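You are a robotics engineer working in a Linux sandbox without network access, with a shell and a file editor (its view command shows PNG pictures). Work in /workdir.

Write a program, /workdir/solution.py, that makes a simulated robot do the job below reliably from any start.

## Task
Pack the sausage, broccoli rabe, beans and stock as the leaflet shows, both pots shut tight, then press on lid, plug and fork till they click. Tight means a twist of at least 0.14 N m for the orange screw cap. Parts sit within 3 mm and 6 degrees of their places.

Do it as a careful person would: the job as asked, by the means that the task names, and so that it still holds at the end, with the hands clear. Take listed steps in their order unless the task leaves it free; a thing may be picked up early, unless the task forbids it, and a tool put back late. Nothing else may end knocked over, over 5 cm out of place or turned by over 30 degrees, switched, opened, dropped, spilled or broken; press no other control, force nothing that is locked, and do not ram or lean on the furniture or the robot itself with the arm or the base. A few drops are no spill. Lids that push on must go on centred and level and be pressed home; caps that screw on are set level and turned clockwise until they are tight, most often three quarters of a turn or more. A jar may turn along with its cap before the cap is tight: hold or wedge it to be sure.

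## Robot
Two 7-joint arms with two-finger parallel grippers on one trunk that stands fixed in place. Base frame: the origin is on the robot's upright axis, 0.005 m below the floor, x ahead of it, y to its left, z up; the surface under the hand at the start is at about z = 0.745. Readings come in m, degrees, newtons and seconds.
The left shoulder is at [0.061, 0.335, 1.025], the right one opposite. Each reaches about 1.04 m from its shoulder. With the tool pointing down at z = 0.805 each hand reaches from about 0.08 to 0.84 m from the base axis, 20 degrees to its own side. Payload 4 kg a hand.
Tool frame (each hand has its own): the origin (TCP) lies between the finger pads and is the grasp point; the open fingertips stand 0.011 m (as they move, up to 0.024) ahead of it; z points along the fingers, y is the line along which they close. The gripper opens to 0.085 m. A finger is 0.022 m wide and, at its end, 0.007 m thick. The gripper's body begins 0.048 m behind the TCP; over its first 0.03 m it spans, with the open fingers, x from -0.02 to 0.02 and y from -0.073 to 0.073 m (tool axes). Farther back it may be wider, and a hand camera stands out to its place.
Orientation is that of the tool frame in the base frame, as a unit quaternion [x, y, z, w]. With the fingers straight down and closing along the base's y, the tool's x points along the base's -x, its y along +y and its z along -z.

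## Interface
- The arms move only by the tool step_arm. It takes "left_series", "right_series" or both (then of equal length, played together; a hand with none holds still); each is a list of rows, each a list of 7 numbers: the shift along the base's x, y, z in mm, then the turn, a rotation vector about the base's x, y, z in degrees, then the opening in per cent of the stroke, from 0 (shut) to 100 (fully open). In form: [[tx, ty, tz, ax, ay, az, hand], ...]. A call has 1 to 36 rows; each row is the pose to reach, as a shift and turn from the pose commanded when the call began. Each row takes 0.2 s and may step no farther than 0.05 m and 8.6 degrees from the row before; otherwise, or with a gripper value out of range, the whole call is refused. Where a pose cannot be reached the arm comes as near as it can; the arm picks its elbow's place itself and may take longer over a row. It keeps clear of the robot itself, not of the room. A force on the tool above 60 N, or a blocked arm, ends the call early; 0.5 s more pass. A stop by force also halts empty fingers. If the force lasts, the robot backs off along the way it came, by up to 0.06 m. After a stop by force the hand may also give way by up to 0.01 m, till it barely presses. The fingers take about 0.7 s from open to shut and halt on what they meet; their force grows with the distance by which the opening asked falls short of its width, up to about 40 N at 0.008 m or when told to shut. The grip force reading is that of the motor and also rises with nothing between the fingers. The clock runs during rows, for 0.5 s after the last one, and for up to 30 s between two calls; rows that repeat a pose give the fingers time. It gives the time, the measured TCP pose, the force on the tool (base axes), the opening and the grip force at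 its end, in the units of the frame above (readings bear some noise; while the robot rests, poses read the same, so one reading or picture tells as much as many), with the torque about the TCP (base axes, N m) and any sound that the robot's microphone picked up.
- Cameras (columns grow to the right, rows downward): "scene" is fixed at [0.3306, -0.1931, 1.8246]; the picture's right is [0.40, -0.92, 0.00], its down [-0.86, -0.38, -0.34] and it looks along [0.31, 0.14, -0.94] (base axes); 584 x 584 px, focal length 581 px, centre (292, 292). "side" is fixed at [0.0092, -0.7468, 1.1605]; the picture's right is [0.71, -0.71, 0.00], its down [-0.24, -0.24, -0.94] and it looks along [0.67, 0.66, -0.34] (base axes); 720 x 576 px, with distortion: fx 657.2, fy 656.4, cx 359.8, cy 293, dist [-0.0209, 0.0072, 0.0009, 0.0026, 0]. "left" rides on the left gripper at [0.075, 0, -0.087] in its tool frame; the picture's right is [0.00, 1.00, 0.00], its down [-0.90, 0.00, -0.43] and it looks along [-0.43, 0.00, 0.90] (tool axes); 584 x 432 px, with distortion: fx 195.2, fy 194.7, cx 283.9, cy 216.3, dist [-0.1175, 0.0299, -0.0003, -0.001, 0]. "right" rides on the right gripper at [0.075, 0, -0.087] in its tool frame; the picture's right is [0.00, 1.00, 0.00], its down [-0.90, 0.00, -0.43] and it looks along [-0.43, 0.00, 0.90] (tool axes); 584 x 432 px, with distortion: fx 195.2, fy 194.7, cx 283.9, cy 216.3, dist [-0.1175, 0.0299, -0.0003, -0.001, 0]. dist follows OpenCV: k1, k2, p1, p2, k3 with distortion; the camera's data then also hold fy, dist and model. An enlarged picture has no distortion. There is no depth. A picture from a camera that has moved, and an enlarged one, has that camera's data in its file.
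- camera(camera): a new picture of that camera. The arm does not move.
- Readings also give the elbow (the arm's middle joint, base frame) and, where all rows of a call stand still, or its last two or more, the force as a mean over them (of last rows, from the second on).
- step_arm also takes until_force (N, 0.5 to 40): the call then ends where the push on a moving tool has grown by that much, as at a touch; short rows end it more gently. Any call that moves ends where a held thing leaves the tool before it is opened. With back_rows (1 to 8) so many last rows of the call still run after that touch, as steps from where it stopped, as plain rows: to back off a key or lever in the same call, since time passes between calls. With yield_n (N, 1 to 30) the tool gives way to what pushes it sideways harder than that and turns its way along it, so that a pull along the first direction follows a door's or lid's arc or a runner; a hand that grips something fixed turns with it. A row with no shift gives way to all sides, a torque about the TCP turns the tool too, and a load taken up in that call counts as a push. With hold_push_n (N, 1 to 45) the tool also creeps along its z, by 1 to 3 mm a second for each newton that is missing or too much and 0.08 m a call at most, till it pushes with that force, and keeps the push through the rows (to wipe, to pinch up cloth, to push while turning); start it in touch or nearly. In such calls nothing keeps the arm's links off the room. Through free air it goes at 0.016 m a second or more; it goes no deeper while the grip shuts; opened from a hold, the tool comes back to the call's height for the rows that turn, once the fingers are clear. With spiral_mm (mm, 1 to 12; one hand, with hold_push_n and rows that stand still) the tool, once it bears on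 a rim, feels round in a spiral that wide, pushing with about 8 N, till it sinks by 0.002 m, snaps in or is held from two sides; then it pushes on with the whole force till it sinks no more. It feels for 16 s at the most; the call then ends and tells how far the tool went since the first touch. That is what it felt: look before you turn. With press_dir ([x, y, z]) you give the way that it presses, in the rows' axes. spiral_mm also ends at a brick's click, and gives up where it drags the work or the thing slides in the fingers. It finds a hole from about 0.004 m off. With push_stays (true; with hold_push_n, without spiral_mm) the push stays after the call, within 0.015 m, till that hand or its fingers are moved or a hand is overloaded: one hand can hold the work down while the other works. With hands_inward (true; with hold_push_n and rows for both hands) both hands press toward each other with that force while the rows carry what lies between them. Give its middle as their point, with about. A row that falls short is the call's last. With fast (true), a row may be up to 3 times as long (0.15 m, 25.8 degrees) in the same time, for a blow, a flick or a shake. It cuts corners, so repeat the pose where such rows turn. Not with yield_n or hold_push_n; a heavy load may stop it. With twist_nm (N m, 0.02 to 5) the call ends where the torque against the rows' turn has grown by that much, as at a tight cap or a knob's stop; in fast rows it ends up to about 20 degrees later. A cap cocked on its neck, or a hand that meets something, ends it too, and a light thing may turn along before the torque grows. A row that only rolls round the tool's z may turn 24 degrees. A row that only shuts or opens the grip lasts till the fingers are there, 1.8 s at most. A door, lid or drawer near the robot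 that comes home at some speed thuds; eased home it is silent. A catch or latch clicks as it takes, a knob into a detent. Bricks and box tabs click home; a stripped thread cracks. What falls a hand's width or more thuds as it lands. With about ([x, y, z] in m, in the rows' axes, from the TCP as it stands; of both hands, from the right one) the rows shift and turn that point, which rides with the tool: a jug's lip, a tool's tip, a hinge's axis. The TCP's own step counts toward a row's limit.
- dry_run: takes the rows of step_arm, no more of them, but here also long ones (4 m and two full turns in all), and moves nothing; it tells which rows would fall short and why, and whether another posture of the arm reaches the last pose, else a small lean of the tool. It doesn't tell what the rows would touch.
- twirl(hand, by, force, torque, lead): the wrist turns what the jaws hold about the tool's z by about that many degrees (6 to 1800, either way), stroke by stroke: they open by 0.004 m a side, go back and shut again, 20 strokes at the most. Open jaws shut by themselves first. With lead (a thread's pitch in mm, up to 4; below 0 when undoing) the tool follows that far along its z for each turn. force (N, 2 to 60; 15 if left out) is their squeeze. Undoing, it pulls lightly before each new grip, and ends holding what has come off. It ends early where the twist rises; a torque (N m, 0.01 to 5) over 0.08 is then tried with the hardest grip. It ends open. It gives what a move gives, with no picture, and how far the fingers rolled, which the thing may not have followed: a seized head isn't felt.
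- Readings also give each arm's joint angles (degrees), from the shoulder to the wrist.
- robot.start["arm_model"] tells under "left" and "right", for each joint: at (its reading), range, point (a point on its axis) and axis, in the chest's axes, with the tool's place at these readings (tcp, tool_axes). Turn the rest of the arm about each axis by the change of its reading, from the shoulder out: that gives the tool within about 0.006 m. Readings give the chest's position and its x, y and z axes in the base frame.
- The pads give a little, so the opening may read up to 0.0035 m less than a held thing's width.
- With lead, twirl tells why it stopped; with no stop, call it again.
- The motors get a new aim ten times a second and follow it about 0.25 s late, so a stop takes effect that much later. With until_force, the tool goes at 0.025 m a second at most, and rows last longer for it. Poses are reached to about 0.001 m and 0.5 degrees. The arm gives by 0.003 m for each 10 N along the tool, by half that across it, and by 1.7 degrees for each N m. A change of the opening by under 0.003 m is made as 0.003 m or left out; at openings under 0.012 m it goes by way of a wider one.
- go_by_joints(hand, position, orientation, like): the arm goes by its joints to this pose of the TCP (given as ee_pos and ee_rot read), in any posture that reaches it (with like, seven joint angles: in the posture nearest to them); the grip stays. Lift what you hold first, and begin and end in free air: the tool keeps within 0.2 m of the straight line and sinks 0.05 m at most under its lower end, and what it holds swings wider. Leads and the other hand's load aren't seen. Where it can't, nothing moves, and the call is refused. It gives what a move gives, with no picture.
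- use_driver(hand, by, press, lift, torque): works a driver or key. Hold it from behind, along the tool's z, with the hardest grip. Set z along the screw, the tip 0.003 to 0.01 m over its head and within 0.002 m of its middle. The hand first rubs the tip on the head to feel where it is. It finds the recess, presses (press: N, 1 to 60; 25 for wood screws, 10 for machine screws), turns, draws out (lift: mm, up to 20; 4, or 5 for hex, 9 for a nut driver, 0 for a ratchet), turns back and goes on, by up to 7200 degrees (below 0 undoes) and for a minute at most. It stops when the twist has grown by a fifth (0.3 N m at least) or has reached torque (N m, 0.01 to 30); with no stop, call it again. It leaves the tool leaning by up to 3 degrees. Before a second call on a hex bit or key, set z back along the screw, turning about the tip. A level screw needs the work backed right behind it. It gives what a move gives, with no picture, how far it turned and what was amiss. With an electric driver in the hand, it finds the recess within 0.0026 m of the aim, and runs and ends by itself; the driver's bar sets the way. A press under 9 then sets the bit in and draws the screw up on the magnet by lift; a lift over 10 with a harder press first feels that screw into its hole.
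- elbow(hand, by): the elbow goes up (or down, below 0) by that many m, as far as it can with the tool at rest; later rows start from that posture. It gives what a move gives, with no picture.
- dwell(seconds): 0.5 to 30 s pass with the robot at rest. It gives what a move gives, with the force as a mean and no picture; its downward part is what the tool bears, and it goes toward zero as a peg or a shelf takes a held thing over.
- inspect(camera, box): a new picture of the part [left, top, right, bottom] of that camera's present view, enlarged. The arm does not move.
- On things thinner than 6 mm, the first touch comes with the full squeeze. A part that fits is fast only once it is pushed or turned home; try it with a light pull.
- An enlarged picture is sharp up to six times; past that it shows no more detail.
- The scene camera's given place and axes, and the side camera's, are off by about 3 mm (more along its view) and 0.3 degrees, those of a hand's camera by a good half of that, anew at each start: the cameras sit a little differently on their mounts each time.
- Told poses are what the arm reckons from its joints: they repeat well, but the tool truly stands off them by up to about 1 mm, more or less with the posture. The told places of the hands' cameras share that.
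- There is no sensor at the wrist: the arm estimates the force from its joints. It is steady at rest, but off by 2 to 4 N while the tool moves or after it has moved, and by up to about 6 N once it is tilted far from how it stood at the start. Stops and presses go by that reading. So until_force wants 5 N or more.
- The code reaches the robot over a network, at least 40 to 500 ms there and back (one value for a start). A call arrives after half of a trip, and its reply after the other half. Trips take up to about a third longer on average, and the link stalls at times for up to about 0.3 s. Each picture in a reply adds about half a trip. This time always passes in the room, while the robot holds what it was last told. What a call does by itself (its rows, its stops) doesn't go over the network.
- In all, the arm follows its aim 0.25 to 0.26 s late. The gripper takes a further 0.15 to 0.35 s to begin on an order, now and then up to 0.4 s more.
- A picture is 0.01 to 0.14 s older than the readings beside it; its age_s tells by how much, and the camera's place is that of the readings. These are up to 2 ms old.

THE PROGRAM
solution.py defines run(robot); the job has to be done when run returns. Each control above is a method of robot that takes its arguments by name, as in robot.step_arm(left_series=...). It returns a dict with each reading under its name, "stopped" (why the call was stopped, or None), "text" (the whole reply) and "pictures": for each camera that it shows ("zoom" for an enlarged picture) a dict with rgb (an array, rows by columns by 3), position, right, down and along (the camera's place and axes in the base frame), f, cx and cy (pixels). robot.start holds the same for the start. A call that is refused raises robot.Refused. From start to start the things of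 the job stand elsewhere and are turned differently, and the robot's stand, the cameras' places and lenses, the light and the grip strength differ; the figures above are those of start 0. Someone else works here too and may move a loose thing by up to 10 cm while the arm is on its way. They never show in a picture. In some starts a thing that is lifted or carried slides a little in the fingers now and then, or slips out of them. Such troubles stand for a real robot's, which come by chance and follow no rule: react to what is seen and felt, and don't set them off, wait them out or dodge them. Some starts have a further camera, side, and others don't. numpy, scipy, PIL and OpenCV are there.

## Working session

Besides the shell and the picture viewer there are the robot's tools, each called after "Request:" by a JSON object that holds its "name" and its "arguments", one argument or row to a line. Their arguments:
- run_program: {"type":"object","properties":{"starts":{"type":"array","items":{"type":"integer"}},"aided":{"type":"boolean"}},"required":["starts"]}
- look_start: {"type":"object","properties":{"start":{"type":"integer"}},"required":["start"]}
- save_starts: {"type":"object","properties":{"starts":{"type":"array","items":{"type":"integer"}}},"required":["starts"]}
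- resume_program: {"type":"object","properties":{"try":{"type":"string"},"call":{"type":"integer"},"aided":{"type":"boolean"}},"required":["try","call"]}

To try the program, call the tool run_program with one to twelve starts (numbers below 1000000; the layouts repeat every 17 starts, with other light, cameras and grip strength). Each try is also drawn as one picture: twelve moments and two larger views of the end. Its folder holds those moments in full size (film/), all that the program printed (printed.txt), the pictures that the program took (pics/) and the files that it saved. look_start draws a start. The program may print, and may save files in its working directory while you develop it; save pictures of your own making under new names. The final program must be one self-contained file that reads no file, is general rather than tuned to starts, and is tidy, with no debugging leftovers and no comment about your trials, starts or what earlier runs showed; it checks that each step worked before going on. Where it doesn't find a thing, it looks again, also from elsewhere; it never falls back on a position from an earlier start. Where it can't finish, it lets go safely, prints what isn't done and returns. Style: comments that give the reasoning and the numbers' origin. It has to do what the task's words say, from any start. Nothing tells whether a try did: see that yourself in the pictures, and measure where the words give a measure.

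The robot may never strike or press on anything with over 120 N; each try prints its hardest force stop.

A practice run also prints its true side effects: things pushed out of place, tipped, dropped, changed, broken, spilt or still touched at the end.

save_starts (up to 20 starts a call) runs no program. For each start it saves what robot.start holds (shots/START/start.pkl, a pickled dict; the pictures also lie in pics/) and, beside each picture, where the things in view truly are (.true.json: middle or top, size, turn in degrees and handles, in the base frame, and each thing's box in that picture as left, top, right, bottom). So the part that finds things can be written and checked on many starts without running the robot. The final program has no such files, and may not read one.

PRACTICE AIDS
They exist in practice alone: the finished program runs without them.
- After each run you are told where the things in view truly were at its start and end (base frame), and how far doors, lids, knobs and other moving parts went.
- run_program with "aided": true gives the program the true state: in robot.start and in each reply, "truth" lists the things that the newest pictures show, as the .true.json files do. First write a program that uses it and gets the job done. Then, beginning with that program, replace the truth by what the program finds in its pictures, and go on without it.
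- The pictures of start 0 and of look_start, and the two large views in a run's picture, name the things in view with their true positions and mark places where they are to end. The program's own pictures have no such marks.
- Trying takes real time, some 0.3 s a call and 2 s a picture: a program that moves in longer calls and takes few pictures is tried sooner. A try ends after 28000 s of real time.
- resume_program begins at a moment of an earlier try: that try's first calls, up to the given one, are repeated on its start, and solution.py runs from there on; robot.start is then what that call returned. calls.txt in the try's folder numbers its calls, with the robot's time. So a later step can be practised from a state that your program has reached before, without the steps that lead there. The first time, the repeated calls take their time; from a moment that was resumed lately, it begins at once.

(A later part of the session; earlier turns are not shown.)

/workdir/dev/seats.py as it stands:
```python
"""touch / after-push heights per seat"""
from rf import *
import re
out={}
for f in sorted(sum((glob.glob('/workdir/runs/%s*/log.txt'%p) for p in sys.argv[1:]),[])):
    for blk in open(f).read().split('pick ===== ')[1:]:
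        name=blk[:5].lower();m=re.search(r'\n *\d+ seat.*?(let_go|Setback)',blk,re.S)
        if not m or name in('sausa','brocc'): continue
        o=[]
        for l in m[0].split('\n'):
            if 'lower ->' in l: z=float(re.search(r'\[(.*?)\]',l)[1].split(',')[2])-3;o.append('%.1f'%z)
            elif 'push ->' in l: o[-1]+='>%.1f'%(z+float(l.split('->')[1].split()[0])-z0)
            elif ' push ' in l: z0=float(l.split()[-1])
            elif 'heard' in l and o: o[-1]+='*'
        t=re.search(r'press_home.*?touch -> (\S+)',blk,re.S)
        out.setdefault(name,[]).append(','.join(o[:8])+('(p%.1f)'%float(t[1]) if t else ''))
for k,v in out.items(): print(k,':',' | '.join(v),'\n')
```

```bash
cd /workdir; cat src/10_geometry.py src/30_arm.py
```

```text
"""Pack the supper box as its leaflet shows.

Order: dividers, sausages, broccoli rabe, both pots, the pots' lids, then the box lid, plug and
fork. Every part goes the same way: it is found by colour and shape, its outline is fitted in
close pictures of a hand camera, a grip is planned that suits both its spot and its place, it is
measured again in the fingers, set down by feel, and looked at once the fingers are off it.

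Units are millimetres, degrees and newtons. A pose is a 4 x 4 matrix.
"""
import contextlib
import copy
import itertools
import re
from dataclasses import dataclass, replace
from functools import cached_property, lru_cache

import cv2
import numpy as np
from scipy.spatial import KDTree
from scipy.spatial.transform import Rotation


class Setback(Exception):
    """A step did not go as planned; it may be tried again after a fresh look."""


class Defeat(Exception):
    """The job can't be finished."""


# ------------------------------------------------------------------------------------ geometry

inv = np.linalg.inv
norm = np.linalg.norm


def shift(x=0.0, y=0.0, z=0.0):
    pose = np.eye(4)
    pose[:3, 3] = x, y, z
    return pose


def turn(x=0.0, y=0.0, z=0.0):
    """The pose that turns by this rotation vector."""
    pose = np.eye(4)
    pose[:3, :3] = cv2.Rodrigues(np.radians(np.array([x, y, z], float)))[0]
    return pose


def apply(pose, points):
    return np.asarray(points, float) @ pose[:3, :3].T + pose[:3, 3]


def moved(pose, by):
    """The pose shifted by by[:3] and turned about its own origin by by[3:], in base axes."""
    out = turn(*by[3:]) @ pose
    out[:3, 3] = pose[:3, 3] + by[:3]
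    return out


def between(start, end):
    """The shift and turn that take one pose to another: the inverse of moved."""
    spin = Rotation.from_matrix(end[:3, :3] @ start[:3, :3].T).as_rotvec(degrees=True)
    return np.r_[end[:3, 3] - start[:3, 3], spin]


def apart(one, other):
    """The distance between two poses as seen from above."""
    return norm(one[:2, 3] - other[:2, 3])


def wrap(angle, period=360):
    return (angle + period / 2) % period - period / 2


def heading(vector):
    return np.degrees(np.arctan2(vector[..., 1], vector[..., 0]))


def lean(axis):
    """The level rotation vector that tips the vertical onto this axis."""
    across = np.array([-axis[1], axis[0], 0.0])
    return across / max(norm(across), 1e-9) * np.degrees(np.arctan2(norm(across), axis[2]))


def tilt(pose):
    return np.degrees(np.arctan2(norm(pose[:2, 2]), pose[2, 2]))


def levelled(pose):
    return moved(pose, np.r_[0, 0, 0, -lean(pose[:3, 2])])


def grid(xs, ys, zs):
    return np.array(list(itertools.product(xs, ys, zs)), float)


def rings(*levels, at=(0, 0), count=64):
    """Points round the z axis, one circle for each (radius, height)."""
    angle = np.linspace(0, 2 * np.pi, count, endpoint=False)
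    return np.vstack([np.c_[at[0] + radius * np.cos(angle), at[1] + radius * np.sin(angle),
                            np.full(count, height)] for radius, height in levels])


def slab(half_x, half_y, corner, *heights):
    """Points round a rectangle with rounded corners, at each height."""
    circles = rings(*[(corner, height) for height in heights], count=12)
    return np.vstack([circles + [x * (half_x - corner), y * (half_y - corner), 0]
                      for x in (-1, 1) for y in (-1, 1)])


def block(xs, ys, zs, corner=0.0):
    """A solid: middle, half sizes and the radius of its upright edges."""
    ends = np.array([xs, ys, zs], float)
    return np.r_[ends.mean(1), np.ptp(ends, axis=1) / 2, corner]


def drum(radius, zs, at=(0, 0)):
    return block(at[0] + np.array([-radius, radius]), at[1] + np.array([-radius, radius]), zs,
                 radius)


def distance(points, solids):
    """From each point to the nearest of the solids; below zero inside one."""
    solids = np.asarray(solids)
    corner = solids[:, 6]
    beyond = np.abs(points[:, None] - solids[:, :3]) - solids[:, 3:6]

    def joined(a, b):
        return np.hypot(np.maximum(a, 0), np.maximum(b, 0)) + np.minimum(np.maximum(a, b), 0)

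    level = joined(beyond[..., 0] + corner, beyond[..., 1] + corner) - corner
    return joined(level, beyond[..., 2]).min(1)
# ---------------------------------------------------------------------------------------- arms

DOWN = turn(x=180)          # fingers straight down, camera toward +x
STROKE = 85.0
PAD_HALF = 11.0             # half a finger's width
PAD_THICK = 7.5
WRIST = 309.6               # from the wrist's centre to the TCP, by the arm model
SPAN = (252.0, 729.0)       # shoulder to wrist with the elbow just inside its range of 2..145
TWIST_LIMIT = 160.0         # the last joint stops at 175
BEND_LIMIT = 108.0          # the wrist bends to 117
UPPER_ARM, FOREARM = 420.8, 314.3


def tip_ahead(gap):
    """How far the fingertips stand ahead of the TCP: they swing on 57.5 mm links, from 11 mm
    when open to 24 mm when shut."""
    return np.sqrt(57.5 ** 2 - (gap / 2 - 5.7) ** 2) - 33.0


def hand_pieces(gap):
    """The corners of the gripper's convex pieces in the tool frame, as its camera shows them:
    a pad, its narrower back, and the knuckle that flares out from 38 mm above the tip."""
    tip, inner = tip_ahead(gap), gap / 2
    finger = [grid((-PAD_HALF, PAD_HALF), (inner, inner + PAD_THICK), (tip, tip - 37.5)),
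              grid((-7.5, 7.5), (inner + PAD_THICK, inner + 13.3), (tip - 6.5, tip - 38)),
              np.vstack([grid((-13.5, 13.5), (inner + 2, inner + 13.3), [tip - 38]),
                         grid((-13.5, 13.5), (inner + 2, inner + 31.5), [tip - 48])]),
              np.vstack([grid((-20, 20), (inner + 2, inner + 31.5), [tip - 48]),
                         grid((-20, 20), (5, max(63, inner + 31.5)), [-80])])]
    return finger + [piece * [1, -1, 1] for piece in finger] + [
        grid((-20, 20), (-40, 40), (-48, -80))]


@lru_cache(maxsize=None)
def hand_points(gap):
    """Points on the hand for clearance checks: close enough on the fingers that no rib of the
    box fits between two of them, sparser on the palm, the wrist and the camera."""
    points = []
    for piece in hand_pieces(gap):
        for a, b in itertools.combinations(range(8), 2):
            if a ^ b in (1, 2, 4):
                low = min(piece[a, 2], piece[b, 2]) > tip_ahead(gap) - 49
                count = int(norm(piece[a] - piece[b]) / (3.5 if low else 12)) + 2
                points.append(np.linspace(piece[a], piece[b], count))
    camera = grid((-23, 0, 23), (-23, 0, 23), (2, -26))
    points += [rings((40, -78), (48, -130), (48, -190), (48, -250), count=10),
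               apply(shift(75, 0, -87) @ turn(y=-25.5), camera)]
    return np.unique(np.vstack(points).round(2), axis=0)


class Arm:
    """One arm. It keeps the commanded pose, because rows count from that and not from the
    measured one."""

    def __init__(self, robot, side):
        self.robot, self.side = robot, side
        self.reading = robot.start
        self.aim, self.opening = self.pose, min(self.gap, STROKE)
        self.clicks = 0
        self.hold = None        # how the jaws last shut on a part
        self.outward = outward = 1 if side == "left" else -1
        self.shoulder = np.array([60.0, 330.0 * outward, 1024.7])
        # Beside the trunk the arm hides nothing of the table from the scene camera.
        self.home = shift(250, 650 * outward, 1000) @ turn(z=60 * outward) @ DOWN

    def read(self, name):
        return np.array(self.reading[f"{self.side}_{name}"], float)

    @property
    def pose(self):
        pose = shift(*self.read("ee_pos") * 1000)
        pose[:3, :3] = Rotation.from_quat(self.read("ee_rot")).as_matrix()
        return pose

    @property
    def gap(self):
        return float(self.read("finger_gap")) * 1000

    @property
    def force(self):
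        return self.read("wrist_force")

    def twist(self, poses):
        """The tool's turn against the line from the shoulder: near enough the last joint's."""
        yaw = np.arctan2(poses[..., 1, 0] + poses[..., 0, 1], poses[..., 0, 0] - poses[..., 1, 1])
        return wrap(np.degrees(yaw) - heading(poses[..., :3, 3] - self.shoulder))

    def polar(self, pose):
        """Azimuth, radius and height about the shoulder, then the tool's lean and twist."""
        offset = pose[:2, 3] - self.shoulder[:2]
        tipped = lean(apply(turn(z=-heading(offset)), -pose[:3, 2]))
        return np.r_[heading(offset), norm(offset), pose[2, 3], tipped[:2], self.twist(pose)]

    def from_polar(self, azimuth, radius, height, lean_x, lean_y, twist):
        return (shift(*self.shoulder[:2]) @ turn(z=azimuth) @ shift(radius, 0, height)
                @ turn(lean_x, lean_y) @ turn(z=twist) @ DOWN)

    def wrist(self, poses):
        return poses[..., :3, 3] - WRIST * poses[..., :3, 2] - self.shoulder

    def reaches(self, poses, rise=0.0, spare=0.0):
        """Whether each pose, and the one that much above it, can be had with the elbow up."""
        wrist = self.wrist(poses)
        spans = norm([wrist, wrist + [0, 0, rise]], axis=-1)
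        span = np.clip(spans[0], *SPAN)[..., None]
        along = wrist / span
        up = np.array([0, 0, 1.0]) - along[..., 2:] * along
        cos = (FOREARM ** 2 + span ** 2 - UPPER_ARM ** 2) / (2 * FOREARM * span)
        forearm = cos * along - np.sqrt(1 - cos ** 2) * up / norm(up, axis=-1, keepdims=True)
        return (((spans > SPAN[0] + spare) & (spans < SPAN[1] - spare)).all(0)
                & ((forearm * poses[..., :3, 2]).sum(-1) > np.cos(np.radians(BEND_LIMIT)))
                & (np.abs(self.twist(poses)) < TWIST_LIMIT - spare))

    def within_reach(self, pose):
        """The pose, drawn level toward the shoulder or away from it as far as the arm needs."""
        wrist = self.wrist(pose)
        span = np.clip(norm(wrist), SPAN[0] + 2, SPAN[1] - 2)
        level = np.sqrt(span ** 2 - wrist[2] ** 2)
        return shift(*wrist[:2] * (level / norm(wrist[:2]) - 1)) @ pose

    def follow(self, poses, **guards):
        """Goes through the poses, one row each. False if it was stopped on the way."""
        for first in range(0, len(poses), 24):      # keeps a call's turn under half a circle
            some = poses[first:first + 24]
            rows = [[*map(float, between(self.aim, pose)), float(self.opening / STROKE * 100)]
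                    for pose in some]
            self.reading = self.robot.step_arm(**{f"{self.side}_series": rows}, **guards)
            text = self.reading["text"]
            self.clicks += bool(re.search("^heard.*(snap|click)", text, re.MULTILINE))
            if self.reading["stopped"] or "out of reach" in text:
                self.aim = self.pose
                return False
            self.aim = some[-1]
        return True

    def towards(self, goal, step):
        way = between(self.aim, goal)
        count = int(max(norm(way[:3]) / step, norm(way[3:]) / 7)) + 1
        return [moved(self.aim, way * (row + 1) / count) for row in range(count)]

    def line(self, goal, step=15.0, rest=1, **guards):
        """Goes straight to the goal and rests there for some rows, as the arm follows late."""
        return self.follow(self.towards(goal, step) + [goal] * rest, **guards)

    def route(self, goal, height, inward=0.0):
        """Poses up to the height, round the shoulder and down to the goal, bowed inward by that
        much. Going by azimuth and twist keeps the last joint off its stop; starting and ending
        softly keeps open pots calm."""
        start, end = self.polar(self.aim), self.polar(goal)
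        if abs(start[5]) > 140 and start[5] * self.outward * self.read("joint angles")[6] > 0:
            start[5] -= 360 * np.sign(start[5])     # the joint is wound the other way round
        corners = np.array([start, start, end, end])
        corners[1:3, 2] = np.maximum(corners[1:3, 2], height)
        poses = []
        for a, b, bow in zip(corners, corners[1:], (0, inward, 0)):
            way = b - a
            length = norm([np.radians(way[0]) * max(a[1], b[1]), abs(way[1]) + np.pi * bow, way[2]])
            angle = abs(way[0] + way[5]) + norm(way[3:5]) + abs(way[0]) * np.radians(
                max(norm(a[3:5]), norm(b[3:5])))
            if length > 0.5 or angle > 0.2:
                speed = np.convolve(np.ones(int(max(length / 40, angle / 6.5)) + 1), np.ones(3))
                for share in np.cumsum(speed) / speed.sum():
                    polar = a + way * share
                    polar[1] -= bow * np.sin(np.pi * share)
                    poses.append(self.within_reach(self.from_polar(*polar)))
        return poses + [goal] * 2

    def lower(self, goal, slow):
        """Straight down to the goal or to a touch, the last stretch at 7 mm a second so that the
        touch is gentle. 6 N is just above what the force reading strays by."""
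        slow = np.clip(self.aim[2, 3] - goal[2, 3], 0, slow)
        poses = [shift(z=height) @ goal for height in np.arange(0, slow, 1.4)[::-1]]
        return self.follow(self.towards(shift(z=slow) @ goal, 5) + poses + [goal], until_force=6.0)

    def rise(self, by):
        return self.line(self.within_reach(shift(z=by) @ self.aim))

    def loaded(self, force):
        """The aim that makes the tool, now just touching, push down with about that force.
        The arm gives by 1 mm for each newton at 870 mm from the shoulder and less nearer in. It
        also gives outward; aiming a third as far inward keeps the box from sliding."""
        azimuth, radius = self.polar(self.aim)[:2]
        depth = force * radius / 870
        return shift(*apply(turn(z=azimuth), [-0.33 * depth, 0, -depth])) @ self.aim

    def wiggle(self):
        """Rubs what the jaws hold round a small circle, lightly, so that it finds its seat."""
        self.follow([shift(*aside) @ self.loaded(4) for aside in rings((2, 0), (0, 0), count=12)[:15]])

    def push(self, force):
        """Pushes what the jaws hold down, then eases off where it has got to."""
        start = self.aim
        self.line(self.loaded(force), step=4)
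        self.line(shift(z=min(self.pose[2, 3] - start[2, 3], 0)) @ start, step=8)

    def press(self, force):
        """One push, too short for the arm to take itself for blocked, and back to a bare touch."""
        start, way = self.aim, between(self.aim, self.loaded(force))
        shares = (0.15, 0.35, 0.55, 0.8, 1, 1, 0.6, 0.3, 0.1, 0)
        if not self.follow([moved(start, way * share) for share in shares]):
            self.line(start)

    def jaws(self, gap):
        """Sets the opening and waits for the fingers, which may begin up to 0.75 s late."""
        gap = min(gap, STROKE)
        if abs(gap - self.opening) < 0.1:
            return
        self.opening = gap
        self.follow([self.aim] * 3)
        for _ in range(4):
            before = self.gap
            if abs(before - gap) < 1 and self.read("gripper_force") < 3:
                break
            self.follow([self.aim])
            if abs(self.gap - before) < 0.4:
                break

    def grip(self, hold):
        """Shuts the jaws on a part no harder than it needs: a bundle is up to 4 mm narrower one
        way than another. The jaws make no step under 3 mm, so each new try starts from open."""
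        self.hold = hold
        for tighter in (0, 1.2, 2.4, 3.6) if hold.squeeze else (0,):
            if tighter:
                self.jaws(hold.free)
            self.jaws(hold.squeeze - tighter)
            if self.read("gripper_force") > 4.6:
                break
        if not self.holds():
            self.jaws(hold.free)
        return self.holds()

    def holds(self):
        return (max(0.87 * self.hold.width - 1.5, 0.6) < self.gap < self.hold.width + 5.5
                and self.read("gripper_force") > 2)

    def raise_elbow(self):
        """Turning the tool lets the elbow sink sideways; the reach checks assume it is up."""
        if abs(self.read("joint angles")[2]) > 20 and apart(self.aim, self.home) > 20:
            self.reading = self.robot.elbow(hand=self.side, by=0.3)

    def unwind(self):
        """At home: back to the plain posture, shoulder forward and elbow up, if there is a way.
        A move by the joints swings the hand about, so it is made nowhere else."""
        with contextlib.suppress(self.robot.Refused):
            self.reading = self.robot.go_by_joints(
                hand=self.side, position=(self.home[:3, 3] / 1000).tolist(),
                orientation=Rotation.from_matrix(self.home[:3, :3]).as_quat().tolist(),
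                like=[-60.0 * self.outward, 11.0, 0.0, 103.0, 0.0, 66.0, 0.0])
            self.aim = self.pose if self.reading["stopped"] else self.home
```

```bash
cd /workdir; cat src/50_fit.py; cat dev/lg.sh; cat dev/show.py; ls runs | grep ^033
```

```text
# ----------------------------------------------------------------------------- fitting outlines

FLAT = (8, 8, 1.2, 0.05, 0.05, 8)       # doubt in the pose of a thing that stands on known ground
SURE = 0.55                             # the least share of an outline that a picture must bear out
CLEAR = 0.8                             # false fits reach up to 0.7, true ones mostly over 0.9
NO_FIT = (ValueError, cv2.error)        # what a fit ends in if it runs off to where nothing shows


def outline(view, pieces, spacing):
    """Points along the pieces' joint outline, with the way along it and the way out of it."""
    found = []
    for piece in pieces:
        local = apply(inv(view.pose), piece)
        flat = np.float32(local[:, :2] / np.maximum(local[:, 2:], 1))
        corners = piece[cv2.convexHull(flat, returnPoints=False)[:, 0]]
        sides = np.roll(corners, -1, axis=0) - corners
        rays = (corners - view.eye) / norm(corners - view.eye, axis=1, keepdims=True)
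        out = np.cross(sides, rays)
        lengths = norm(out, axis=1) + 1e-9          # as foreshortened in the picture
        marks = np.arange(spacing / 2, lengths.sum(), spacing)
        side = np.searchsorted(np.cumsum(lengths), marks)
        along, out = sides[side] / lengths[side, None], out[side] / lengths[side, None]
        points = corners[side] + along * (marks - np.cumsum(lengths)[side] + lengths[side])[:, None]
        others = view.paint([other for other in pieces if other is not piece])
        free = ~view.under(others, view.pixels(points + out))
        found.append(np.stack([points, along, out])[:, free])
    return np.concatenate(found, axis=1)


def trace(view, edge, pose, span, sharp):
    """Seeks the edge within a span to both sides of where the pose puts it: roughly by colour,
    or sharply by the steepest change. Gives points, their way out, offsets and their merit,
    which is below zero where the point is hidden."""
    pieces = [apply(pose, piece) for piece in edge.pieces]
    spacing = np.clip(np.ptp(np.vstack(edge.pieces), axis=0).max() / 40, 0.6, 3)
    points, along, out = outline(view, pieces, spacing)
    offsets = np.arange(-16, 17) * span / 12
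    sheet = points[:, None] + offsets[:, None] * out[:, None]
    colours = np.mean([view.colours(sheet + aside * spacing * along[:, None])
                       for aside in (-0.4, 0, 0.4)], axis=0)
    match = edge.colour.match(view.tones(colours))

    def sides(values, near, far):
        return [np.mean([values[:, 4 + way * k:29 + way * k] for k in range(near, far + 1)], axis=0)
                for way in (-1, 1)]

    inner, outer = sides(match, 1, 4)
    merit = outer - inner if edge.sort == "window" else inner - outer
    bright = colours.mean(2)
    level = bright.mean(1, keepdims=True) + 20
    if edge.sort == "line":
        merit = (bright[:, 4:29] - np.maximum(*sides(bright, 4, 4))) / level * 25
    elif edge.sort == "rim":
        merit = np.subtract(*sides(bright, 1, 3)) / level * 8 / view.contrast
    elif sharp and edge.sort != "patch":
        change = norm(np.subtract(*sides(colours, 1, 3)), axis=2) / level
        coloured = 0.5 if edge.sort in FAINT else np.clip(merit.max(1, keepdims=True), 0, 1)
        merit = change * (2 + 4 * coloured)
    weighed = merit * (1 - 0.4 * (offsets[4:29] / span) ** 2)
    top = weighed.argmax(1)
    peak = np.maximum(merit - 0.7 * merit[np.arange(len(top)), top, None], 0) * (
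        np.abs(np.arange(25) - top[:, None]) < 4) + 1e-9
    shown = (view.shows(view.pixels(points)) & view.shows(view.pixels(points + 1.5 * out))
             & ~view.screened(points))
    return (points, out, peak @ offsets[4:29] / peak.sum(1),
            np.where(shown, np.clip(weighed.max(1), 0, 1), -1))


def fit(views, kind, pose, doubt, span=8):
    """Moves a pose till the thing's outline lies on the pictures' edges. Doubt is how far the
    pose may be off, along and about its length, its width and the vertical; it settles what the
    pictures leave open, mainly depth. Also gives the share of the outline in view that the
    pictures bear out."""
    guess = pose
    axes = np.kron(np.eye(2), turn(z=heading(pose[:3, 1]) - 90)[:3, :3])
    stiffness = axes / np.square(doubt) @ axes.T
    finest = max(1.5, 2 * min(norm(pose[:3, 3] - view.eye) / view.picture["f"] for view in views))
    stages = [(wide, False) for wide in (32, 32, 16, 16, 8, 8, 4) if wide <= span]
    for span, sharp in stages + [(finest + 1, True), (finest, True), (finest, True)]:
        traces = [trace(view, edge, pose, span, sharp) for view in views for edge in kind.edges
                  if (sharp or edge.sort not in FAINT) and edge.faces(apply(inv(pose), view.eye))]
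        points, out, offset, merit = map(np.concatenate, zip(*traces))
        slopes = np.c_[out, np.radians(np.cross(points - pose[:3, 3], out))]
        step = np.zeros(6)
        # Neighbouring points err alike, so the whole outline counts as some 20 measurements.
        for scatter in np.geomspace(span, max(span / 6, 1.5 * kind.rough), 4):
            weight = np.maximum(merit, 0) ** 2 * 20 / len(merit) * (1.5 / scatter) ** 2 / (
                1 + ((offset - slopes @ step) / scatter) ** 2) ** 2
            step = np.linalg.solve(slopes.T * weight @ slopes + stiffness,
                                   slopes.T * weight @ offset + stiffness @ between(pose, guess))
        pose = moved(pose, step)
    borne = (merit > 0.3) & (np.abs(offset - slopes @ step) < finest / 4 + 1.5 * kind.rough)
    return pose, borne.sum() / max((merit >= 0).sum(), 0.2 * len(merit))


def surest(fits):
    """The first fit that is borne out beyond doubt, else the best."""
    best = None
    for result in fits:
        best = max(best or result, result, key=lambda result: result[1])
        if best[1] > 0.9:
            break
    return best


def hunt(view, kind, pose, doubt):
    """Fits from the pose and then from all round it, as one fit may catch on a nearby edge."""
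    starts = [(pose, 4)] + [(shift(*aside) @ pose, span) for span in (16, 8) for aside in [
        (0, 0, 0), *rings((9, 0), count=6)]]
    return surest(fit([view], kind, start, doubt, span) for start, span in starts)


def figure(kind, pose, paint):
    """Masks of where the thing shows its colour, and of a band round that where it should not.
    The band is widest at the ends, so that a piece of something longer is no match."""
    middle = kind.points.mean(0)
    body, *inner = kind.edges
    inside = paint([apply(pose, piece) for piece in body.pieces])
    for edge in inner:
        if edge.sort == "window":
            inside &= 1 - paint([apply(pose, piece) for piece in edge.pieces])
    size = np.ptp(kind.points[:, :2], axis=0)
    growth = np.r_[1 + np.clip(0.35 * size, 12, 40) / size, 1]
    return inside > 0, paint([apply(pose, middle + (piece - middle) * growth)
                              for piece in body.pieces]) > inside


def likeness(view, kind, pose):
    """How well the colours bear the pose out, from 0 to 1."""
    means = []
    for mask in figure(kind, pose, view.paint):
        match = kind.edges[0].colour.match(view.tones(view.rgb[mask & (view.covered == 0)]))
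        means.append(match.sum() / max(len(match), 0.4 * mask.sum(), 1))
    return means[0] - means[1]


def credible(views, kind, pose, support, least):
    """A sharp outline makes up for a poor match of colour, as of a sausage on sunny wood."""
    like = np.mean([likeness(view, kind, pose) for view in views])
    return support > least and like > (0.02 if support > CLEAR else 0.2)


def facing(view, kind, pose, doubt, span):
    """Fits a thing, each way round if its colour leaves that in doubt."""
    def clarity(result):
        merit = np.concatenate([trace(view, edge, result[0], 2.0, True)[3]
                                for edge in kind.marks or kind.edges
                                if edge.faces(apply(inv(result[0]), view.eye))])
        return np.where(merit < 0, 0.3, merit).mean() + (kind not in (BOX, LID)) * result[1]

    ways = (2 if (kind.upright or kind) in (BOX, LID, FORK, BOARD) else
            8 if kind.period and kind.upright and not kind.upright.period else 1)
    return max((fit([view], kind, pose @ turn(z=kind.period * way / ways), doubt, span)
                for way in range(ways)), key=clarity)



def close_up(view, middle, radius):
    """The tones on a sheet that faces the camera, four to the mm, with each one's offset from the
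    middle in the sheet's axes, and those axes."""
    axes = turn(*lean(view.eye - middle))
    xs, ys = np.meshgrid(*[np.arange(-radius, radius, 0.25)] * 2)
    offsets = np.stack([xs, ys, 0 * xs], -1)
    colours = cv2.GaussianBlur(view.colours(middle + apply(axes, offsets)), (0, 0), 1.5)
    return view.tones(colours), offsets, axes


def bundle_axis(views, middle):
    """A bundle's axis, pointing up. Its outline is too round to tell it, but its stems, which are
    its strongest green, are wound round the axis. Good to some 5 degrees."""
    tangents, weights = [np.eye(3)[:2]], [[1e-6] * 2]
    for view in views:
        tones, offsets, axes = close_up(view, middle, 21)
        on = (norm(offsets, axis=2) < 17.5) & (LEAF.match(tones) > 0.5)
        if on.any():
            dy, dx = (slope[on] for slope in np.gradient(tones[..., 2]))
            x, y, _ = 0.93 * offsets[on].T      # its surface is nearer than the sheet
            along = np.cross(np.c_[x, y, np.sqrt(19 ** 2 - x * x - y * y)], np.c_[dx, dy, 0 * dx])
            strength = norm(tones[on, :2], axis=1)
            weight = np.clip(strength / np.percentile(strength, 95) - 0.4, 0, 1) ** 2
            weight *= np.hypot(dx, dy)
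            tangents.append(apply(axes, along / (norm(along, axis=1, keepdims=True) + 1e-9)))
            weights.append(weight / (weight.sum() + 1e-9))
    tangents, weights, axis = np.vstack(tangents), np.concatenate(weights), np.zeros(3)
    for _ in range(6):
        agreeing = weights / (1 + (tangents @ axis / 0.2) ** 2)
        axis = np.linalg.eigh(tangents.T * agreeing @ tangents)[1][:, 0]
    return axis if axis[2] > 0 else -axis


def bundle_posture(views, thing):
    """A bundle's kind and pose. On its side it rests with its florets lower than its foot.
    From a lean of 12 degrees it rights itself, so only what is more counts."""
    middle = apply(thing.pose, [0, 0, thing.kind.height / 2])
    axis = bundle_axis(views, middle)
    slope = norm(lean(axis))
    if slope > 66:
        return FALLEN[BUNDLE], shift(*middle) @ turn(z=heading(-axis)) @ shift(z=-19)
    return BUNDLE, (shift(*middle) @ turn(*lean(axis) * (1 - 12 / max(slope, 12)))
                    @ shift(z=-BUNDLE.height / 2))


def upside_down(views, pose):
    """Whether a bundle shows its smooth foot, where the tones change by 0.03 a mm against 0.1 or
    more among the florets."""
    tops = [close_up(view, apply(pose, [0, 0, 26]), 6.5)[0] for view in views]
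    return np.median([np.hypot(*np.gradient(norm(top[..., :2], axis=2), 0.25))
                      for top in tops]) < 0.055


def candidates(view, kind, middle, radius, count, angles=None):
    """Rough poses where the thing may stand within a radius of the middle, the best first.
    The picture is laid flat at the thing's own height and matched with its figure at each turn."""
    size = np.ptp(kind.points[:, :2], axis=0).max()
    cell = max(2.0, size / 70)
    height = middle[2] + kind.points[:, 2].mean()
    half = int(0.8 * size / cell) + 8
    steps = np.arange(-radius - half * cell, radius + half * cell, cell)
    xs, ys = np.meshgrid(middle[0] + steps, middle[1] + steps)
    sheet = np.stack([xs, ys, np.full_like(xs, height)], -1)
    pixels = view.pixels(sheet.reshape(-1, 3))
    shown = view.shows(pixels).reshape(xs.shape)
    match = np.where(shown, kind.edges[0].colour.match(view.tones(view.colours(sheet))), 0.25)

    def paint(pieces):
        mask = np.zeros((2 * half + 1,) * 2, np.uint8)
        for piece in pieces:
            rays = piece - view.eye
            flat = (view.eye + rays * (height - view.eye[2]) / rays[:, 2:] - middle)[:, :2]
            cv2.fillConvexPoly(mask, cv2.convexHull(np.int32((flat / cell + half).round())), 1)
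        return mask

    best, turns = np.zeros(xs.shape), np.zeros(xs.shape)
    for angle in angles or range(0, kind.period or 1, 6):
        inside, band = figure(kind, shift(*middle) @ turn(z=angle), paint)
        pattern = inside / inside.sum() - band / max(band.sum(), 1)
        score = cv2.filter2D(np.float32(match), -1, np.float32(pattern))
        turns[score > best] = angle
        best = np.maximum(best, score)
    best *= view.under(view.table, pixels).reshape(xs.shape)
    best *= np.hypot(xs - middle[0], ys - middle[1]) < radius
    poses = []
    while len(poses) < count and best.max() > 0.2:
        peak = np.unravel_index(best.argmax(), best.shape)
        poses.append(shift(xs[peak], ys[peak], middle[2]) @ turn(z=turns[peak]))
        best[distance(apply(inv(poses[-1]), sheet.reshape(-1, 3)) * [1, 1, 0], kind.solids[:2])
             .reshape(xs.shape) < 15] = 0
    return poses


def sightings(view, kind, pose, level):
    """Rough poses of a thing near this one, on the table or at some height in the box."""
    return [levelled(pose)] + [rough for rise in (0, 18, 36, RIM) for rough in
                               candidates(view, kind, np.r_[pose[:2, 3], level + rise], 55, 1)]


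def toppled(views, thing, level):
    """(kind, pose, support) for a thing that may lie on its side, or lean on something."""
    for kind in postures(thing.kind):
        middle = shift(z=kind.height / 2)
        doubt = np.r_[20, 20, 20, np.maximum(np.multiply(kind.tips, 20), 0.05), 30]
        doubt[3] += 10 * (kind is DIVIDER)
        leans = [(0, 0, 0)] + [apply(turn(z=side), [0, slope, 0]) for slope in (25, 50) * any(kind.tips)
                               for side in range(0, 360, 90 if all(kind.tips) else 180)]
        for rough in sightings(views[-1], kind, thing.pose, level):
            flat = facing(views[-1], kind, rough, FLAT, 8)[0] @ middle
            for angles in leans:
                yield kind, *fit(views, kind, flat @ turn(*angles) @ inv(middle), doubt, 16)


def tumbled(views, thing, level):
    """The same for a squat round thing, whose axis may point anywhere. Its middle is found
    first; a fit then draws the axis in from up to 15 degrees off."""
    part = thing.kind.upright or thing.kind
    centre = shift(z=min(part.height / 2, 15))      # of what is coloured
    flats = sorted((fit(views, part, rough, (20, 20, 20, 0.05, 0.05, 0.05), 16)[0]
                    for rough in sightings(views[-1], part, thing.pose, level)),
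                   key=lambda pose: -sum(likeness(view, part, pose) for view in views))
    for flat in flats[:1] + [pose for pose in flats if norm(between(pose, flats[0])) > 12][:1]:
        for slope in range(0, 181, 20):
            kind = part if slope < 50 else INVERTED[part] if (
                slope > 130 and part in INVERTED) else FALLEN[part]
            rest = kind.rest if kind.upright else np.eye(4)
            for side in np.arange(0, 360, 360 / max(int(15 * np.sin(np.radians(slope))), 1)):
                guess = flat @ centre @ turn(z=side) @ turn(y=slope) @ inv(rest @ centre)
                yield kind, *fit(views, replace(kind, edges=kind.whole or kind.edges), guess,
                                 (10, 10, 10, 0.05 if kind.period else 20, 20, 20))


def seek(view, kinds, middle, radius, count=1, angles=None, least=0.25, closer=None):
    """The likeliest so many things of these kinds, on the level of the middle. Closer gives an
    enlarged picture of a candidate, in which to judge it."""
    roughs = itertools.zip_longest(*[
        [(kind, pose) for pose in candidates(view, kind, np.asarray(middle), radius, count + 3,
                                             angles)] for kind in kinds])
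    rated = []

    def best(least):
        things = []
        for score, thing in sorted(rated, key=lambda pair: -pair[0]):
            if score > least and all(apart(thing.pose, other.pose) > 25 for other in things):
                things.append(thing)
        return things[:count]

    for rivals in roughs:
        for kind, rough in filter(None, rivals):
            close, size = closer(kind, rough) if closer else view, np.ptp(kind.points)
            pose, support = facing(close, kind, rough, (20, 20, 0.5, 0.01, 0.01, 20),
                                   8 if size < 150 else 16 if size < 300 else 32)
            rated.append((likeness(close, kind, pose) * (0.5 + support) - 0.1 * bool(kind.upright),
                          Thing(kind, pose)))
        if len(best(0.8)) == count:     # nothing but the thing sought scores over 0.45
            break
    return best(least)
#!/bin/bash
# lg.sh RUN [from [to [fit]]]
awk -v a=${2:-0} -v b=${3:-99999} '$1>=a && $1<=b || $1!~/^[0-9]+$/' /workdir/runs/$1/log.txt | grep -v "survey\|elbow \[\|let_go\|fill$\|seat$\|line_up\|choose cpu\|recover$\|fit plug.*99/" | { [ -n "$4" ] && cat || grep -v "^ *[0-9]* *fit "; } | sed 's/, / /g; s/ yaw -\?0 / /; s/-\?\b0\.0\b/0/g; s/  */ /g' | cut -c1-140
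from rf import *
ims=[]
for a in sys.argv[1:]:
    if 'start' in a: R=Run(a);continue
    n=int(a.strip('r'));n=max(k for k in R.E if k<=n);v=R.view(n);r=v.r
    im=draw(S,v,S.DIVIDED_BOX if r['kind']=='box' and r['screens'] else K[r['kind']],r['pose']) if r and 'r' not in a and r['kind'] in K else v.picture['rgb'].copy()
    if r: im[cv2.morphologyEx(v.covered,cv2.MORPH_GRADIENT,np.ones((3,3),np.uint8))>0]=(255,0,255)
    cv2.putText(im,str(n),(5,20),0,.7,(255,255,0),2);ims.append(im)
mont(ims,2 if len(ims) in(2,4) else min(3,len(ims)),400 if len(ims)<3 else 300)
033_start0
033_start1
033_start12
033_start14
033_start15
033_start2
033_start5
033_start6
033_start8
033_start9
```

```bash
cd /workdir/dev; ./lg.sh 033_start5 330 460 fit | head -90; OMP_NUM_THREADS=1 python seats.py 033 | head -50
```

```text
 330 lower -> True [-0.1 0.2 -0.3 -0.1 -0.1 0.1] F [0.6 -1.0 1.0] gap 41.9
 330 fit box lid #152 1 span 4 sup 1.0 d [0.1 0.1 -0.3 0 0 0] err [0.9 -0.4 1.1] tilt 0/0
 330 fit box lid #152 2 span 4 sup 0.98 d [0.1 0 -0.2 0 0 0] err [0.8 -0.4 1.2] tilt 0/0
 333 lower -> True [0.2 0 0.4 -0.1 -0.1 0.1] F [0.3 -1.1 1.1] gap 41.9
 336 pick -> gap 14.1 F 29.6 cost 3.71 [6.5 583.6 772.4 0 0 -6.9] drop 0
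 342 PRINT Setback: the left arm was stopped: DROP 14
 343 fit box lid #159 1 span 8 sup 0.06 d [0 0 -0.1 0 0 0] err [7.2 -39.9 41.9] yaw 14 tilt 0/17
 343 fit box lid #159 1 span 16 sup 0.06 d [-0.2 -0.5 -0.4 -1.0 0.4 -0.6] err [7.2 -40.1 41.6] yaw 14 tilt 1/17
 346 peek
 351 fit rate box lid #162 like 0.37 sup 0.3 score 0.3 err [14.0 -4.9 -43.6] yaw -172 tilt 0/17
 351 fit rate box lid #162 like 0.46 sup 0.38 score 0.4 err [-3.6 -22.2 6.4] yaw -172 tilt 0/17
 361 fit rate box #167 like 0.78 sup 0.81 score 1.03 err [-0.4 1.0 1.3] tilt 0/0
 361 examine box lid [693.4 224.8 782.4]
 373 fit box lid #172 1 span 8 sup 0.44 d [0.2 6.4 0.1 0 0 -1.8] err [-3.4 -15.8 6.4] yaw -173 tilt 0/17
 373 fit box lid #172 1 span 8 sup 0.44 d [0.2 6.4 0.1 0 0 -1.8] err [-3.4 -15.8 6.4] yaw 7 tilt 0/17
 373 fit box lid #172 2 span 16 sup 0.86 d [4.5 10.6 -6.5 -15.8 -3.7 -4.7] err [0.2 -0.5 -0.7] yaw -179 tilt 16/17
 373 fit box lid #172 2 span 16 sup 0.88 d [8.1 16.9 -7.7 5.1 -16.9 -2.1] err [0.2 -0.4 -0.4] yaw -179 tilt 16/17
 373 fit box lid #172 2 span 16 sup 0.86 d [-1.7 14.3 -8.0 -2.2 17.1 -7.1] err [0.2 -0.5 -0.7] yaw -179 tilt 16/17
 373 fit box lid #172 2 span 16 sup 0.19 d [-6.3 -6.0 -8.3 -10.8 -4.5 -1.6] err [-11.0 -18.7 -1.4] yaw -171 tilt 20/17
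 373 fit box lid #172 2 span 16 sup 0.8 d [10.7 6.7 -8.9 -28.8 -23.1 -2.2] err [0.7 -1.0 -1.5] yaw -179 tilt 16/17
 373 fit box lid #172 2 span 16 sup 0.21 d [-0.7 0.8 -5.5 5.0 -2.7 3.0] err [-5.2 -15.7 2.2] yaw -170 tilt 44/17
 373 fit box lid #172 2 span 16 sup 0.21 d [-3.2 16.0 -9.2 0.3 18.6 -6.5] err [-1.7 1.1 0.2] yaw -179 tilt 35/17
 373 fit box lid #172 2 span 16 sup 0.12 d [-5.3 -0.5 -2.6 -10.4 -4.6 5.2] err [-8.7 -14.8 5.2] yaw -159 tilt 44/17
 373 fit box lid #172 2 span 16 sup 0.04 d [-1.1 -1.0 -1.5 -1.7 -4.3 -2.3] err [-5.7 -16.9 5.9] yaw -176 tilt 45/17
 373 fit box lid #172 1 span 8 sup 0.31 d [1.2 -1.3 0.1 0 0 0.2] err [23.9 -12.0 -43.6] yaw -173 tilt 0/17
 373 fit box lid #172 1 span 8 sup 0.31 d [1.2 -1.3 0.1 0 0 0.2] err [23.9 -12.0 -43.6] yaw 7 tilt 0/17
 373 fit box lid #172 2 span 16 sup 0.29 d [-13.1 -2.3 13.7 0.5 -6.9 -0.2] err [8.7 -14.4 -30.0] yaw 7 tilt 7/17
 373 fit box lid #172 2 span 16 sup 0.31 d [-14.5 -4.9 0.3 -18.8 2.3 -2.7] err [9.8 -11.5 -42.0] yaw 7 tilt 11/17
 373 fit box lid #172 2 span 16 sup 0.35 d [-7.9 -2.0 9.2 -14.2 -30.0 -2.6] err [7.2 -10.0 -33.0] yaw 5 tilt 9/17
 373 fit box lid #172 2 span 16 sup 0.17 d [-11.4 -4.6 5.7 -0.7 -13.2 -3.6] err [9.3 -16.6 -37.6] yaw -1 tilt 22/17
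 373 fit box lid #172 2 span 16 sup 0.39 d [-20.3 6.2 4.7 12.0 10.2 -1.7] err [6.5 -9.1 -37.6] yaw 5 tilt 11/17
 373 fit box lid #172 2 span 16 sup 0.16 d [-8.6 0.9 -9.7 -14.0 -12.5 -7.6] err [11.5 -7.3 -52.8] yaw 18 tilt 48/17
 373 fit box lid #172 2 span 16 sup 0.12 d [-3.5 -1.9 -2.0 2.6 -12.0 8.1] err [18.7 -13.0 -43.6] yaw 16 tilt 41/17
 373 fit box lid #172 2 span 16 sup 0.05 d [-5.8 5.1 -1.9 -1.1 -7.1 -7.4] err [18.1 -7.5 -44.8] yaw -7 tilt 47/17
 373 fit box lid #172 2 span 16 sup 0.11 d [1.6 2.1 -4.9 -5.5 1.7 -4.8] err [26.4 -7.9 -48.9] yaw 2 tilt 52/17
 373 fit box lid #172 1 span 8 sup 0.38 d [2.3 0.7 0.1 0 0 0] err [13.9 -13.7 -25.5] yaw -173 tilt 0/17
 373 fit box lid #172 1 span 8 sup 0.38 d [2.3 0.7 0.1 0 0 0] err [13.9 -13.7 -25.5] yaw 7 tilt 0/17
 373 fit box lid #172 2 span 16 sup 0.8 d [-12.7 8.0 24.3 -15.3 -2.3 -5.2] err [0.7 -1.1 -1.9] yaw 1 tilt 15/17
 373 fit box lid #172 2 span 16 sup 0.58 d [-15.3 0 16.3 -33.4 7.9 -6.7] err [0.7 -3.7 -8.1] yaw 2 tilt 14/17
 373 fit box lid #172 2 span 16 sup 0.85 d [-6.5 4.8 23.5 -28.9 -24.8 -2.4] err [0.3 -0.6 -1.2] yaw 1 tilt 16/17
 373 fit box lid #172 2 span 16 sup 0.8 d [-9.1 14.3 22.8 5.8 -15.5 -3.1] err [0.7 -1.1 -1.7] yaw 1 tilt 16/17
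 373 fit box lid #172 2 span 16 sup 0.86 d [-19.0 12.0 23.7 -2.1 17.1 -7.5] err [0.2 -0.6 -0.9] yaw 1 tilt 16/17
 373 fit box lid #172 2 span 16 sup 0.13 d [-8.2 2.4 -1.6 -12.0 -8.5 0.4] err [4.0 -8.8 -26.1] yaw 21 tilt 45/17
 373 fit box lid #172 2 span 16 sup 0.1 d [1.0 -4.3 -2.1 6.4 -8.2 8.4] err [14.2 -17.7 -26.8] yaw 16 tilt 46/17
 373 fit box lid #172 2 span 16 sup 0.21 d [-7.8 3.1 -8.1 6.6 -21.5 -0.8] err [1.5 -12.1 -30.8] yaw -6 tilt 36/17
 373 fit box lid #172 2 span 16 sup 0.19 d [-14.3 3.1 -2.5 0.8 18.0 -6.3] err [4.3 -9.7 -25.1] yaw 2 tilt 35/17
 373 fit box lid #172 1 span 8 sup 0.43 d [-1.9 -1.5 0 0 0 -2.9] err [-5.1 -15.9 -7.6] yaw 178 tilt 0/17
 373 fit box lid #172 1 span 8 sup 0.43 d [-1.9 -1.5 0 0 0 -2.9] err [-5.1 -15.9 -7.6] yaw -2 tilt 0/17
 373 fit box lid #172 2 span 16 sup 0.85 d [6.3 10.7 7.4 -16.0 -2.5 3.9] err [0.2 -0.5 -0.9] yaw -179 tilt 16/17
 373 fit box lid #172 2 span 16 sup 0.79 d [10.8 15.9 5.0 4.5 -15.9 5.9] err [0.7 -1.0 -1.6] yaw -179 tilt 16/17
 373 fit box lid #172 2 span 16 sup 0.87 d [0.7 15.2 5.9 -0.8 17.2 1.5] err [0.2 -0.5 -0.9] yaw -179 tilt 16/17
 373 fit box lid #172 2 span 16 sup 0.79 d [1.8 4.7 4.8 -35.2 13.8 1.3] err [0.7 -1.1 -1.8] yaw -179 tilt 15/17
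 373 fit box lid #172 2 span 16 sup 0.8 d [11.9 5.8 4.9 -30.4 -21.0 6.1] err [0.7 -1.1 -1.7] yaw -179 tilt 15/17
 373 fit box lid #172 2 span 16 sup 0.21 d [1.9 2.3 -6.0 8.9 -2.7 7.7] err [-5.1 -14.5 -11.7] yaw -171 tilt 41/17
 373 fit box lid #172 2 span 16 sup 0.33 d [-2.0 15.8 -5.7 8.6 29.1 0] err [-0.2 -2.1 -8.7] yaw -179 tilt 24/17
 373 fit box lid #172 2 span 16 sup 0.07 d [-1.3 -3.0 -3.9 1.9 9.4 -3.5] err [-5.1 -18.8 -10.7] yaw 166 tilt 46/17
 373 fit box lid #172 2 span 16 sup 0.11 d [-0.2 7.3 -10.1 -2.0 -2.3 0] err [-5.9 -8.2 -17.1] yaw 178 tilt 47/17
 373 fit box lid #172 1 span 8 sup 0.41 d [3.9 2.1 0 0 0 -0.4] err [-6.7 -16.0 12.4] yaw -173 tilt 0/17
 373 fit box lid #172 1 span 8 sup 0.41 d [3.9 2.1 0 0 0 -0.4] err [-6.7 -16.0 12.4] yaw 7 tilt 0/17
 373 fit box lid #172 2 span 16 sup 0.88 d [7.8 10.9 -12.3 -15.9 -3.7 -4.6] err [0.2 -0.4 -0.6] yaw -179 tilt 16/17
 373 fit box lid #172 2 span 16 sup 0.46 d [-1.7 -0.5 -8.7 4.6 -16.3 -2.2] err [-12.7 -17.8 4.5] yaw -179 tilt 17/17
 373 fit box lid #172 2 span 16 sup 0.87 d [1.6 14.5 -13.9 -2.2 17.1 -7.0] err [0.2 -0.4 -0.5] yaw -179 tilt 16/17
 373 fit box lid #172 2 span 16 sup 0.17 d [-4.7 -6.2 -9.9 -9.1 -4.4 -0.9] err [-12.7 -19.7 3.0] yaw -171 tilt 21/17
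 373 fit box lid #172 2 span 16 sup 0.8 d [14.1 6.9 -14.8 -28.8 -23.1 -2.1] err [0.7 -1.0 -1.5] yaw -179 tilt 16/17
 373 fit box lid #172 2 span 16 sup 0.2 d [2.7 0.3 -8.8 4.5 -2.6 3.4] err [-5.2 -16.2 4.8] yaw -170 tilt 45/17
 373 fit box lid #172 2 span 16 sup 0.16 d [1.0 17.1 -10.0 -0.5 14.6 -4.5] err [-2.1 1.9 4.7] yaw -177 tilt 39/17
 373 fit box lid #172 2 span 16 sup 0.12 d [-4.9 -0.9 -0.9 -9.3 -4.2 6.6] err [-11.2 -15.8 12.8] yaw -159 tilt 44/17
 373 fit box lid #172 2 span 16 sup 0.04 d [0.2 -2.0 -2.5 0.9 -3.7 -2.1] err [-7.5 -18.6 10.5] yaw -175 tilt 47/17
 373 examine -> box lid z 43.76 err [0.2 -0.4 -0.6] yaw -179 tilt 16/17
 373 pick ===== box lid left cost 9.03 [-6.9 640.6 814.5 -15.6 -4.9 61.9] [-18.7 689.2 820.5 0 0 -63.0]
 384 fit box lid #175 1 span 4 sup 0.57 d [0.3 0.1 0.6 0.1 0.4 0] err [0.6 -0.3 0.1] yaw -179 tilt 16/17
 391 lower -> True [-0.5 -0.2 -0.2 -0.1 -0.2 -0.2] F [-0.4 0.2 0.4] gap 41.9
 391 fit box lid #179 1 span 4 sup 0.82 d [-0.3 0.4 0.7 -0.5 0 -0.2] err [0.4 0.2 0.8] yaw -179 tilt 17/17
 391 fit box lid #179 2 span 4 sup 0.72 d [-0.3 0.5 0.8 -0.5 0 -0.2] err [0.3 0.3 0.8] yaw -179 tilt 17/17
 394 lower -> True [0.4 0.3 -0.2 0 0 0.1] F [-0.8 0 0.6] gap 41.9
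 397 pick -> gap 14.1 F 29.9 cost 4.58 [-6.8 640.9 815.8 -16.1 -4.5 61.6] drop 0
 408 fit box lid #186 1 span 8 sup 0.79 d [0.1 -0.1 -0.1 0 -0.1 0] err [0.2 -0.6 0.7] yaw -180 tilt 0/0
 408 fit box lid #186 1 span 16 sup 0.78 d [0.1 -0.1 -0.1 0 -0.1 -0.1] err [0.2 -0.6 0.7] yaw -180 tilt 0/0
 408 fit box #187 1 span 4 sup 0.83 d [-0.5 -0.9 0.1 0 0 0] err [-0.4 -0.4 1.6] tilt 0/0
 408 fit box #187 1 span 16 sup 0.82 d [-0.5 -0.9 0.1 0 0 0] err [-0.4 -0.4 1.6] tilt 0/0
 408 fit box #187 1 span 16 sup 0.76 d [15.7 2.8 -0.1 0 0 0] err [24.7 3.3 1.4] tilt 0/0
 408 fit box #187 1 span 16 sup 0.83 d [-5.0 -8.7 0.1 0 0 0] err [-0.4 -0.4 1.6] tilt 0/0
 408 fit box #187 1 span 16 sup 0.83 d [4.0 -8.7 0.1 0 0 0] err [-0.4 -0.4 1.6] tilt 0/0
 408 fit box #187 1 span 16 sup 0.76 d [-14.7 -4.4 -0.1 0 0 0.1] err [-23.6 -3.9 1.4] tilt 0/0
 408 fit box #187 1 span 16 sup 0.83 d [4.0 6.9 0.1 0 0 0] err [-0.4 -0.4 1.6] tilt 0/0
 408 fit box #187 1 span 16 sup 0.73 d [-3.9 -0.6 0.1 0 0 0] err [0.7 -7.8 1.6] tilt 0/0
 408 fit box #187 1 span 8 sup 0.83 d [-0.5 -0.9 0.1 0 0 0] err [-0.4 -0.4 1.6] tilt 0/0
 408 fit box #187 1 span 8 sup 0.82 d [-9.5 -0.9 0.1 0 0 0] err [-0.4 -0.4 1.6] tilt 0/0
 408 fit box #187 1 span 8 sup 0.82 d [-5.0 -8.7 0.1 0 0 0] err [-0.4 -0.4 1.6] tilt 0/0
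 408 fit box #187 1 span 8 sup 0.83 d [4.0 -8.7 0.1 0 0 0] err [-0.4 -0.4 1.6] tilt 0/0
divid : -1.3 | -0.1 | -0.7 | 0.4 | -0.6 | 0.2 | -0.2 | -0.5 | -0.1 | -0.9 | 0.1 | -0.7 | -0.1 | -0.7 | -0.3 | -0.9 | -0.1 | -0.2 | 2.2 | 0.5 

box l : 0.8>1.2(p1.6) | 5.9>3.1 | 0.6*>-1.0 | 3.8*>1.3 | 3.7>2.6(p0.4) | 1.0*>-0.2 | 1.4>1.4(p1.2) | 0.6*>-0.8 | 0.6>0.5(p0.2) | 0.9*>-0.4 | 1.2*>-0.3 

fork  : 1.8*>0.6 | 1.6>1.3(p0.0) | 8.0>4.6(p-0.6) | 2.4*>0.3 | 1.2>1.4(p-1.1) | 2.9>2.5(p0.1) | 9.0>3.1(p1.4) | 7.7>1.5(p0.6) | 0.1>0.1(p-0.5) | 0.6>0.5(p-0.5) | 8.3>0.5(p-1.6) | 0.9*>-0.4 | 8.5>2.2(p0.2) | 1.6*>0.1 

plug  : 0.0>0.2(p-0.3) | 0.5>0.4(p0.2) | -0.7>-0.7(p-0.2) | 1.6*>0.4 | 1.5>1.5(p0.3) | 2.3>2.2(p2.6) | 1.8>1.8(p2.5) | 2.4>2.3(p2.8) | 2.1>2.5,2.2>2.2(p2.7) | 2.2>2.2(p2.3) | 1.6>1.6(p0.9) | 0.6>0.6(p0.7) 
```

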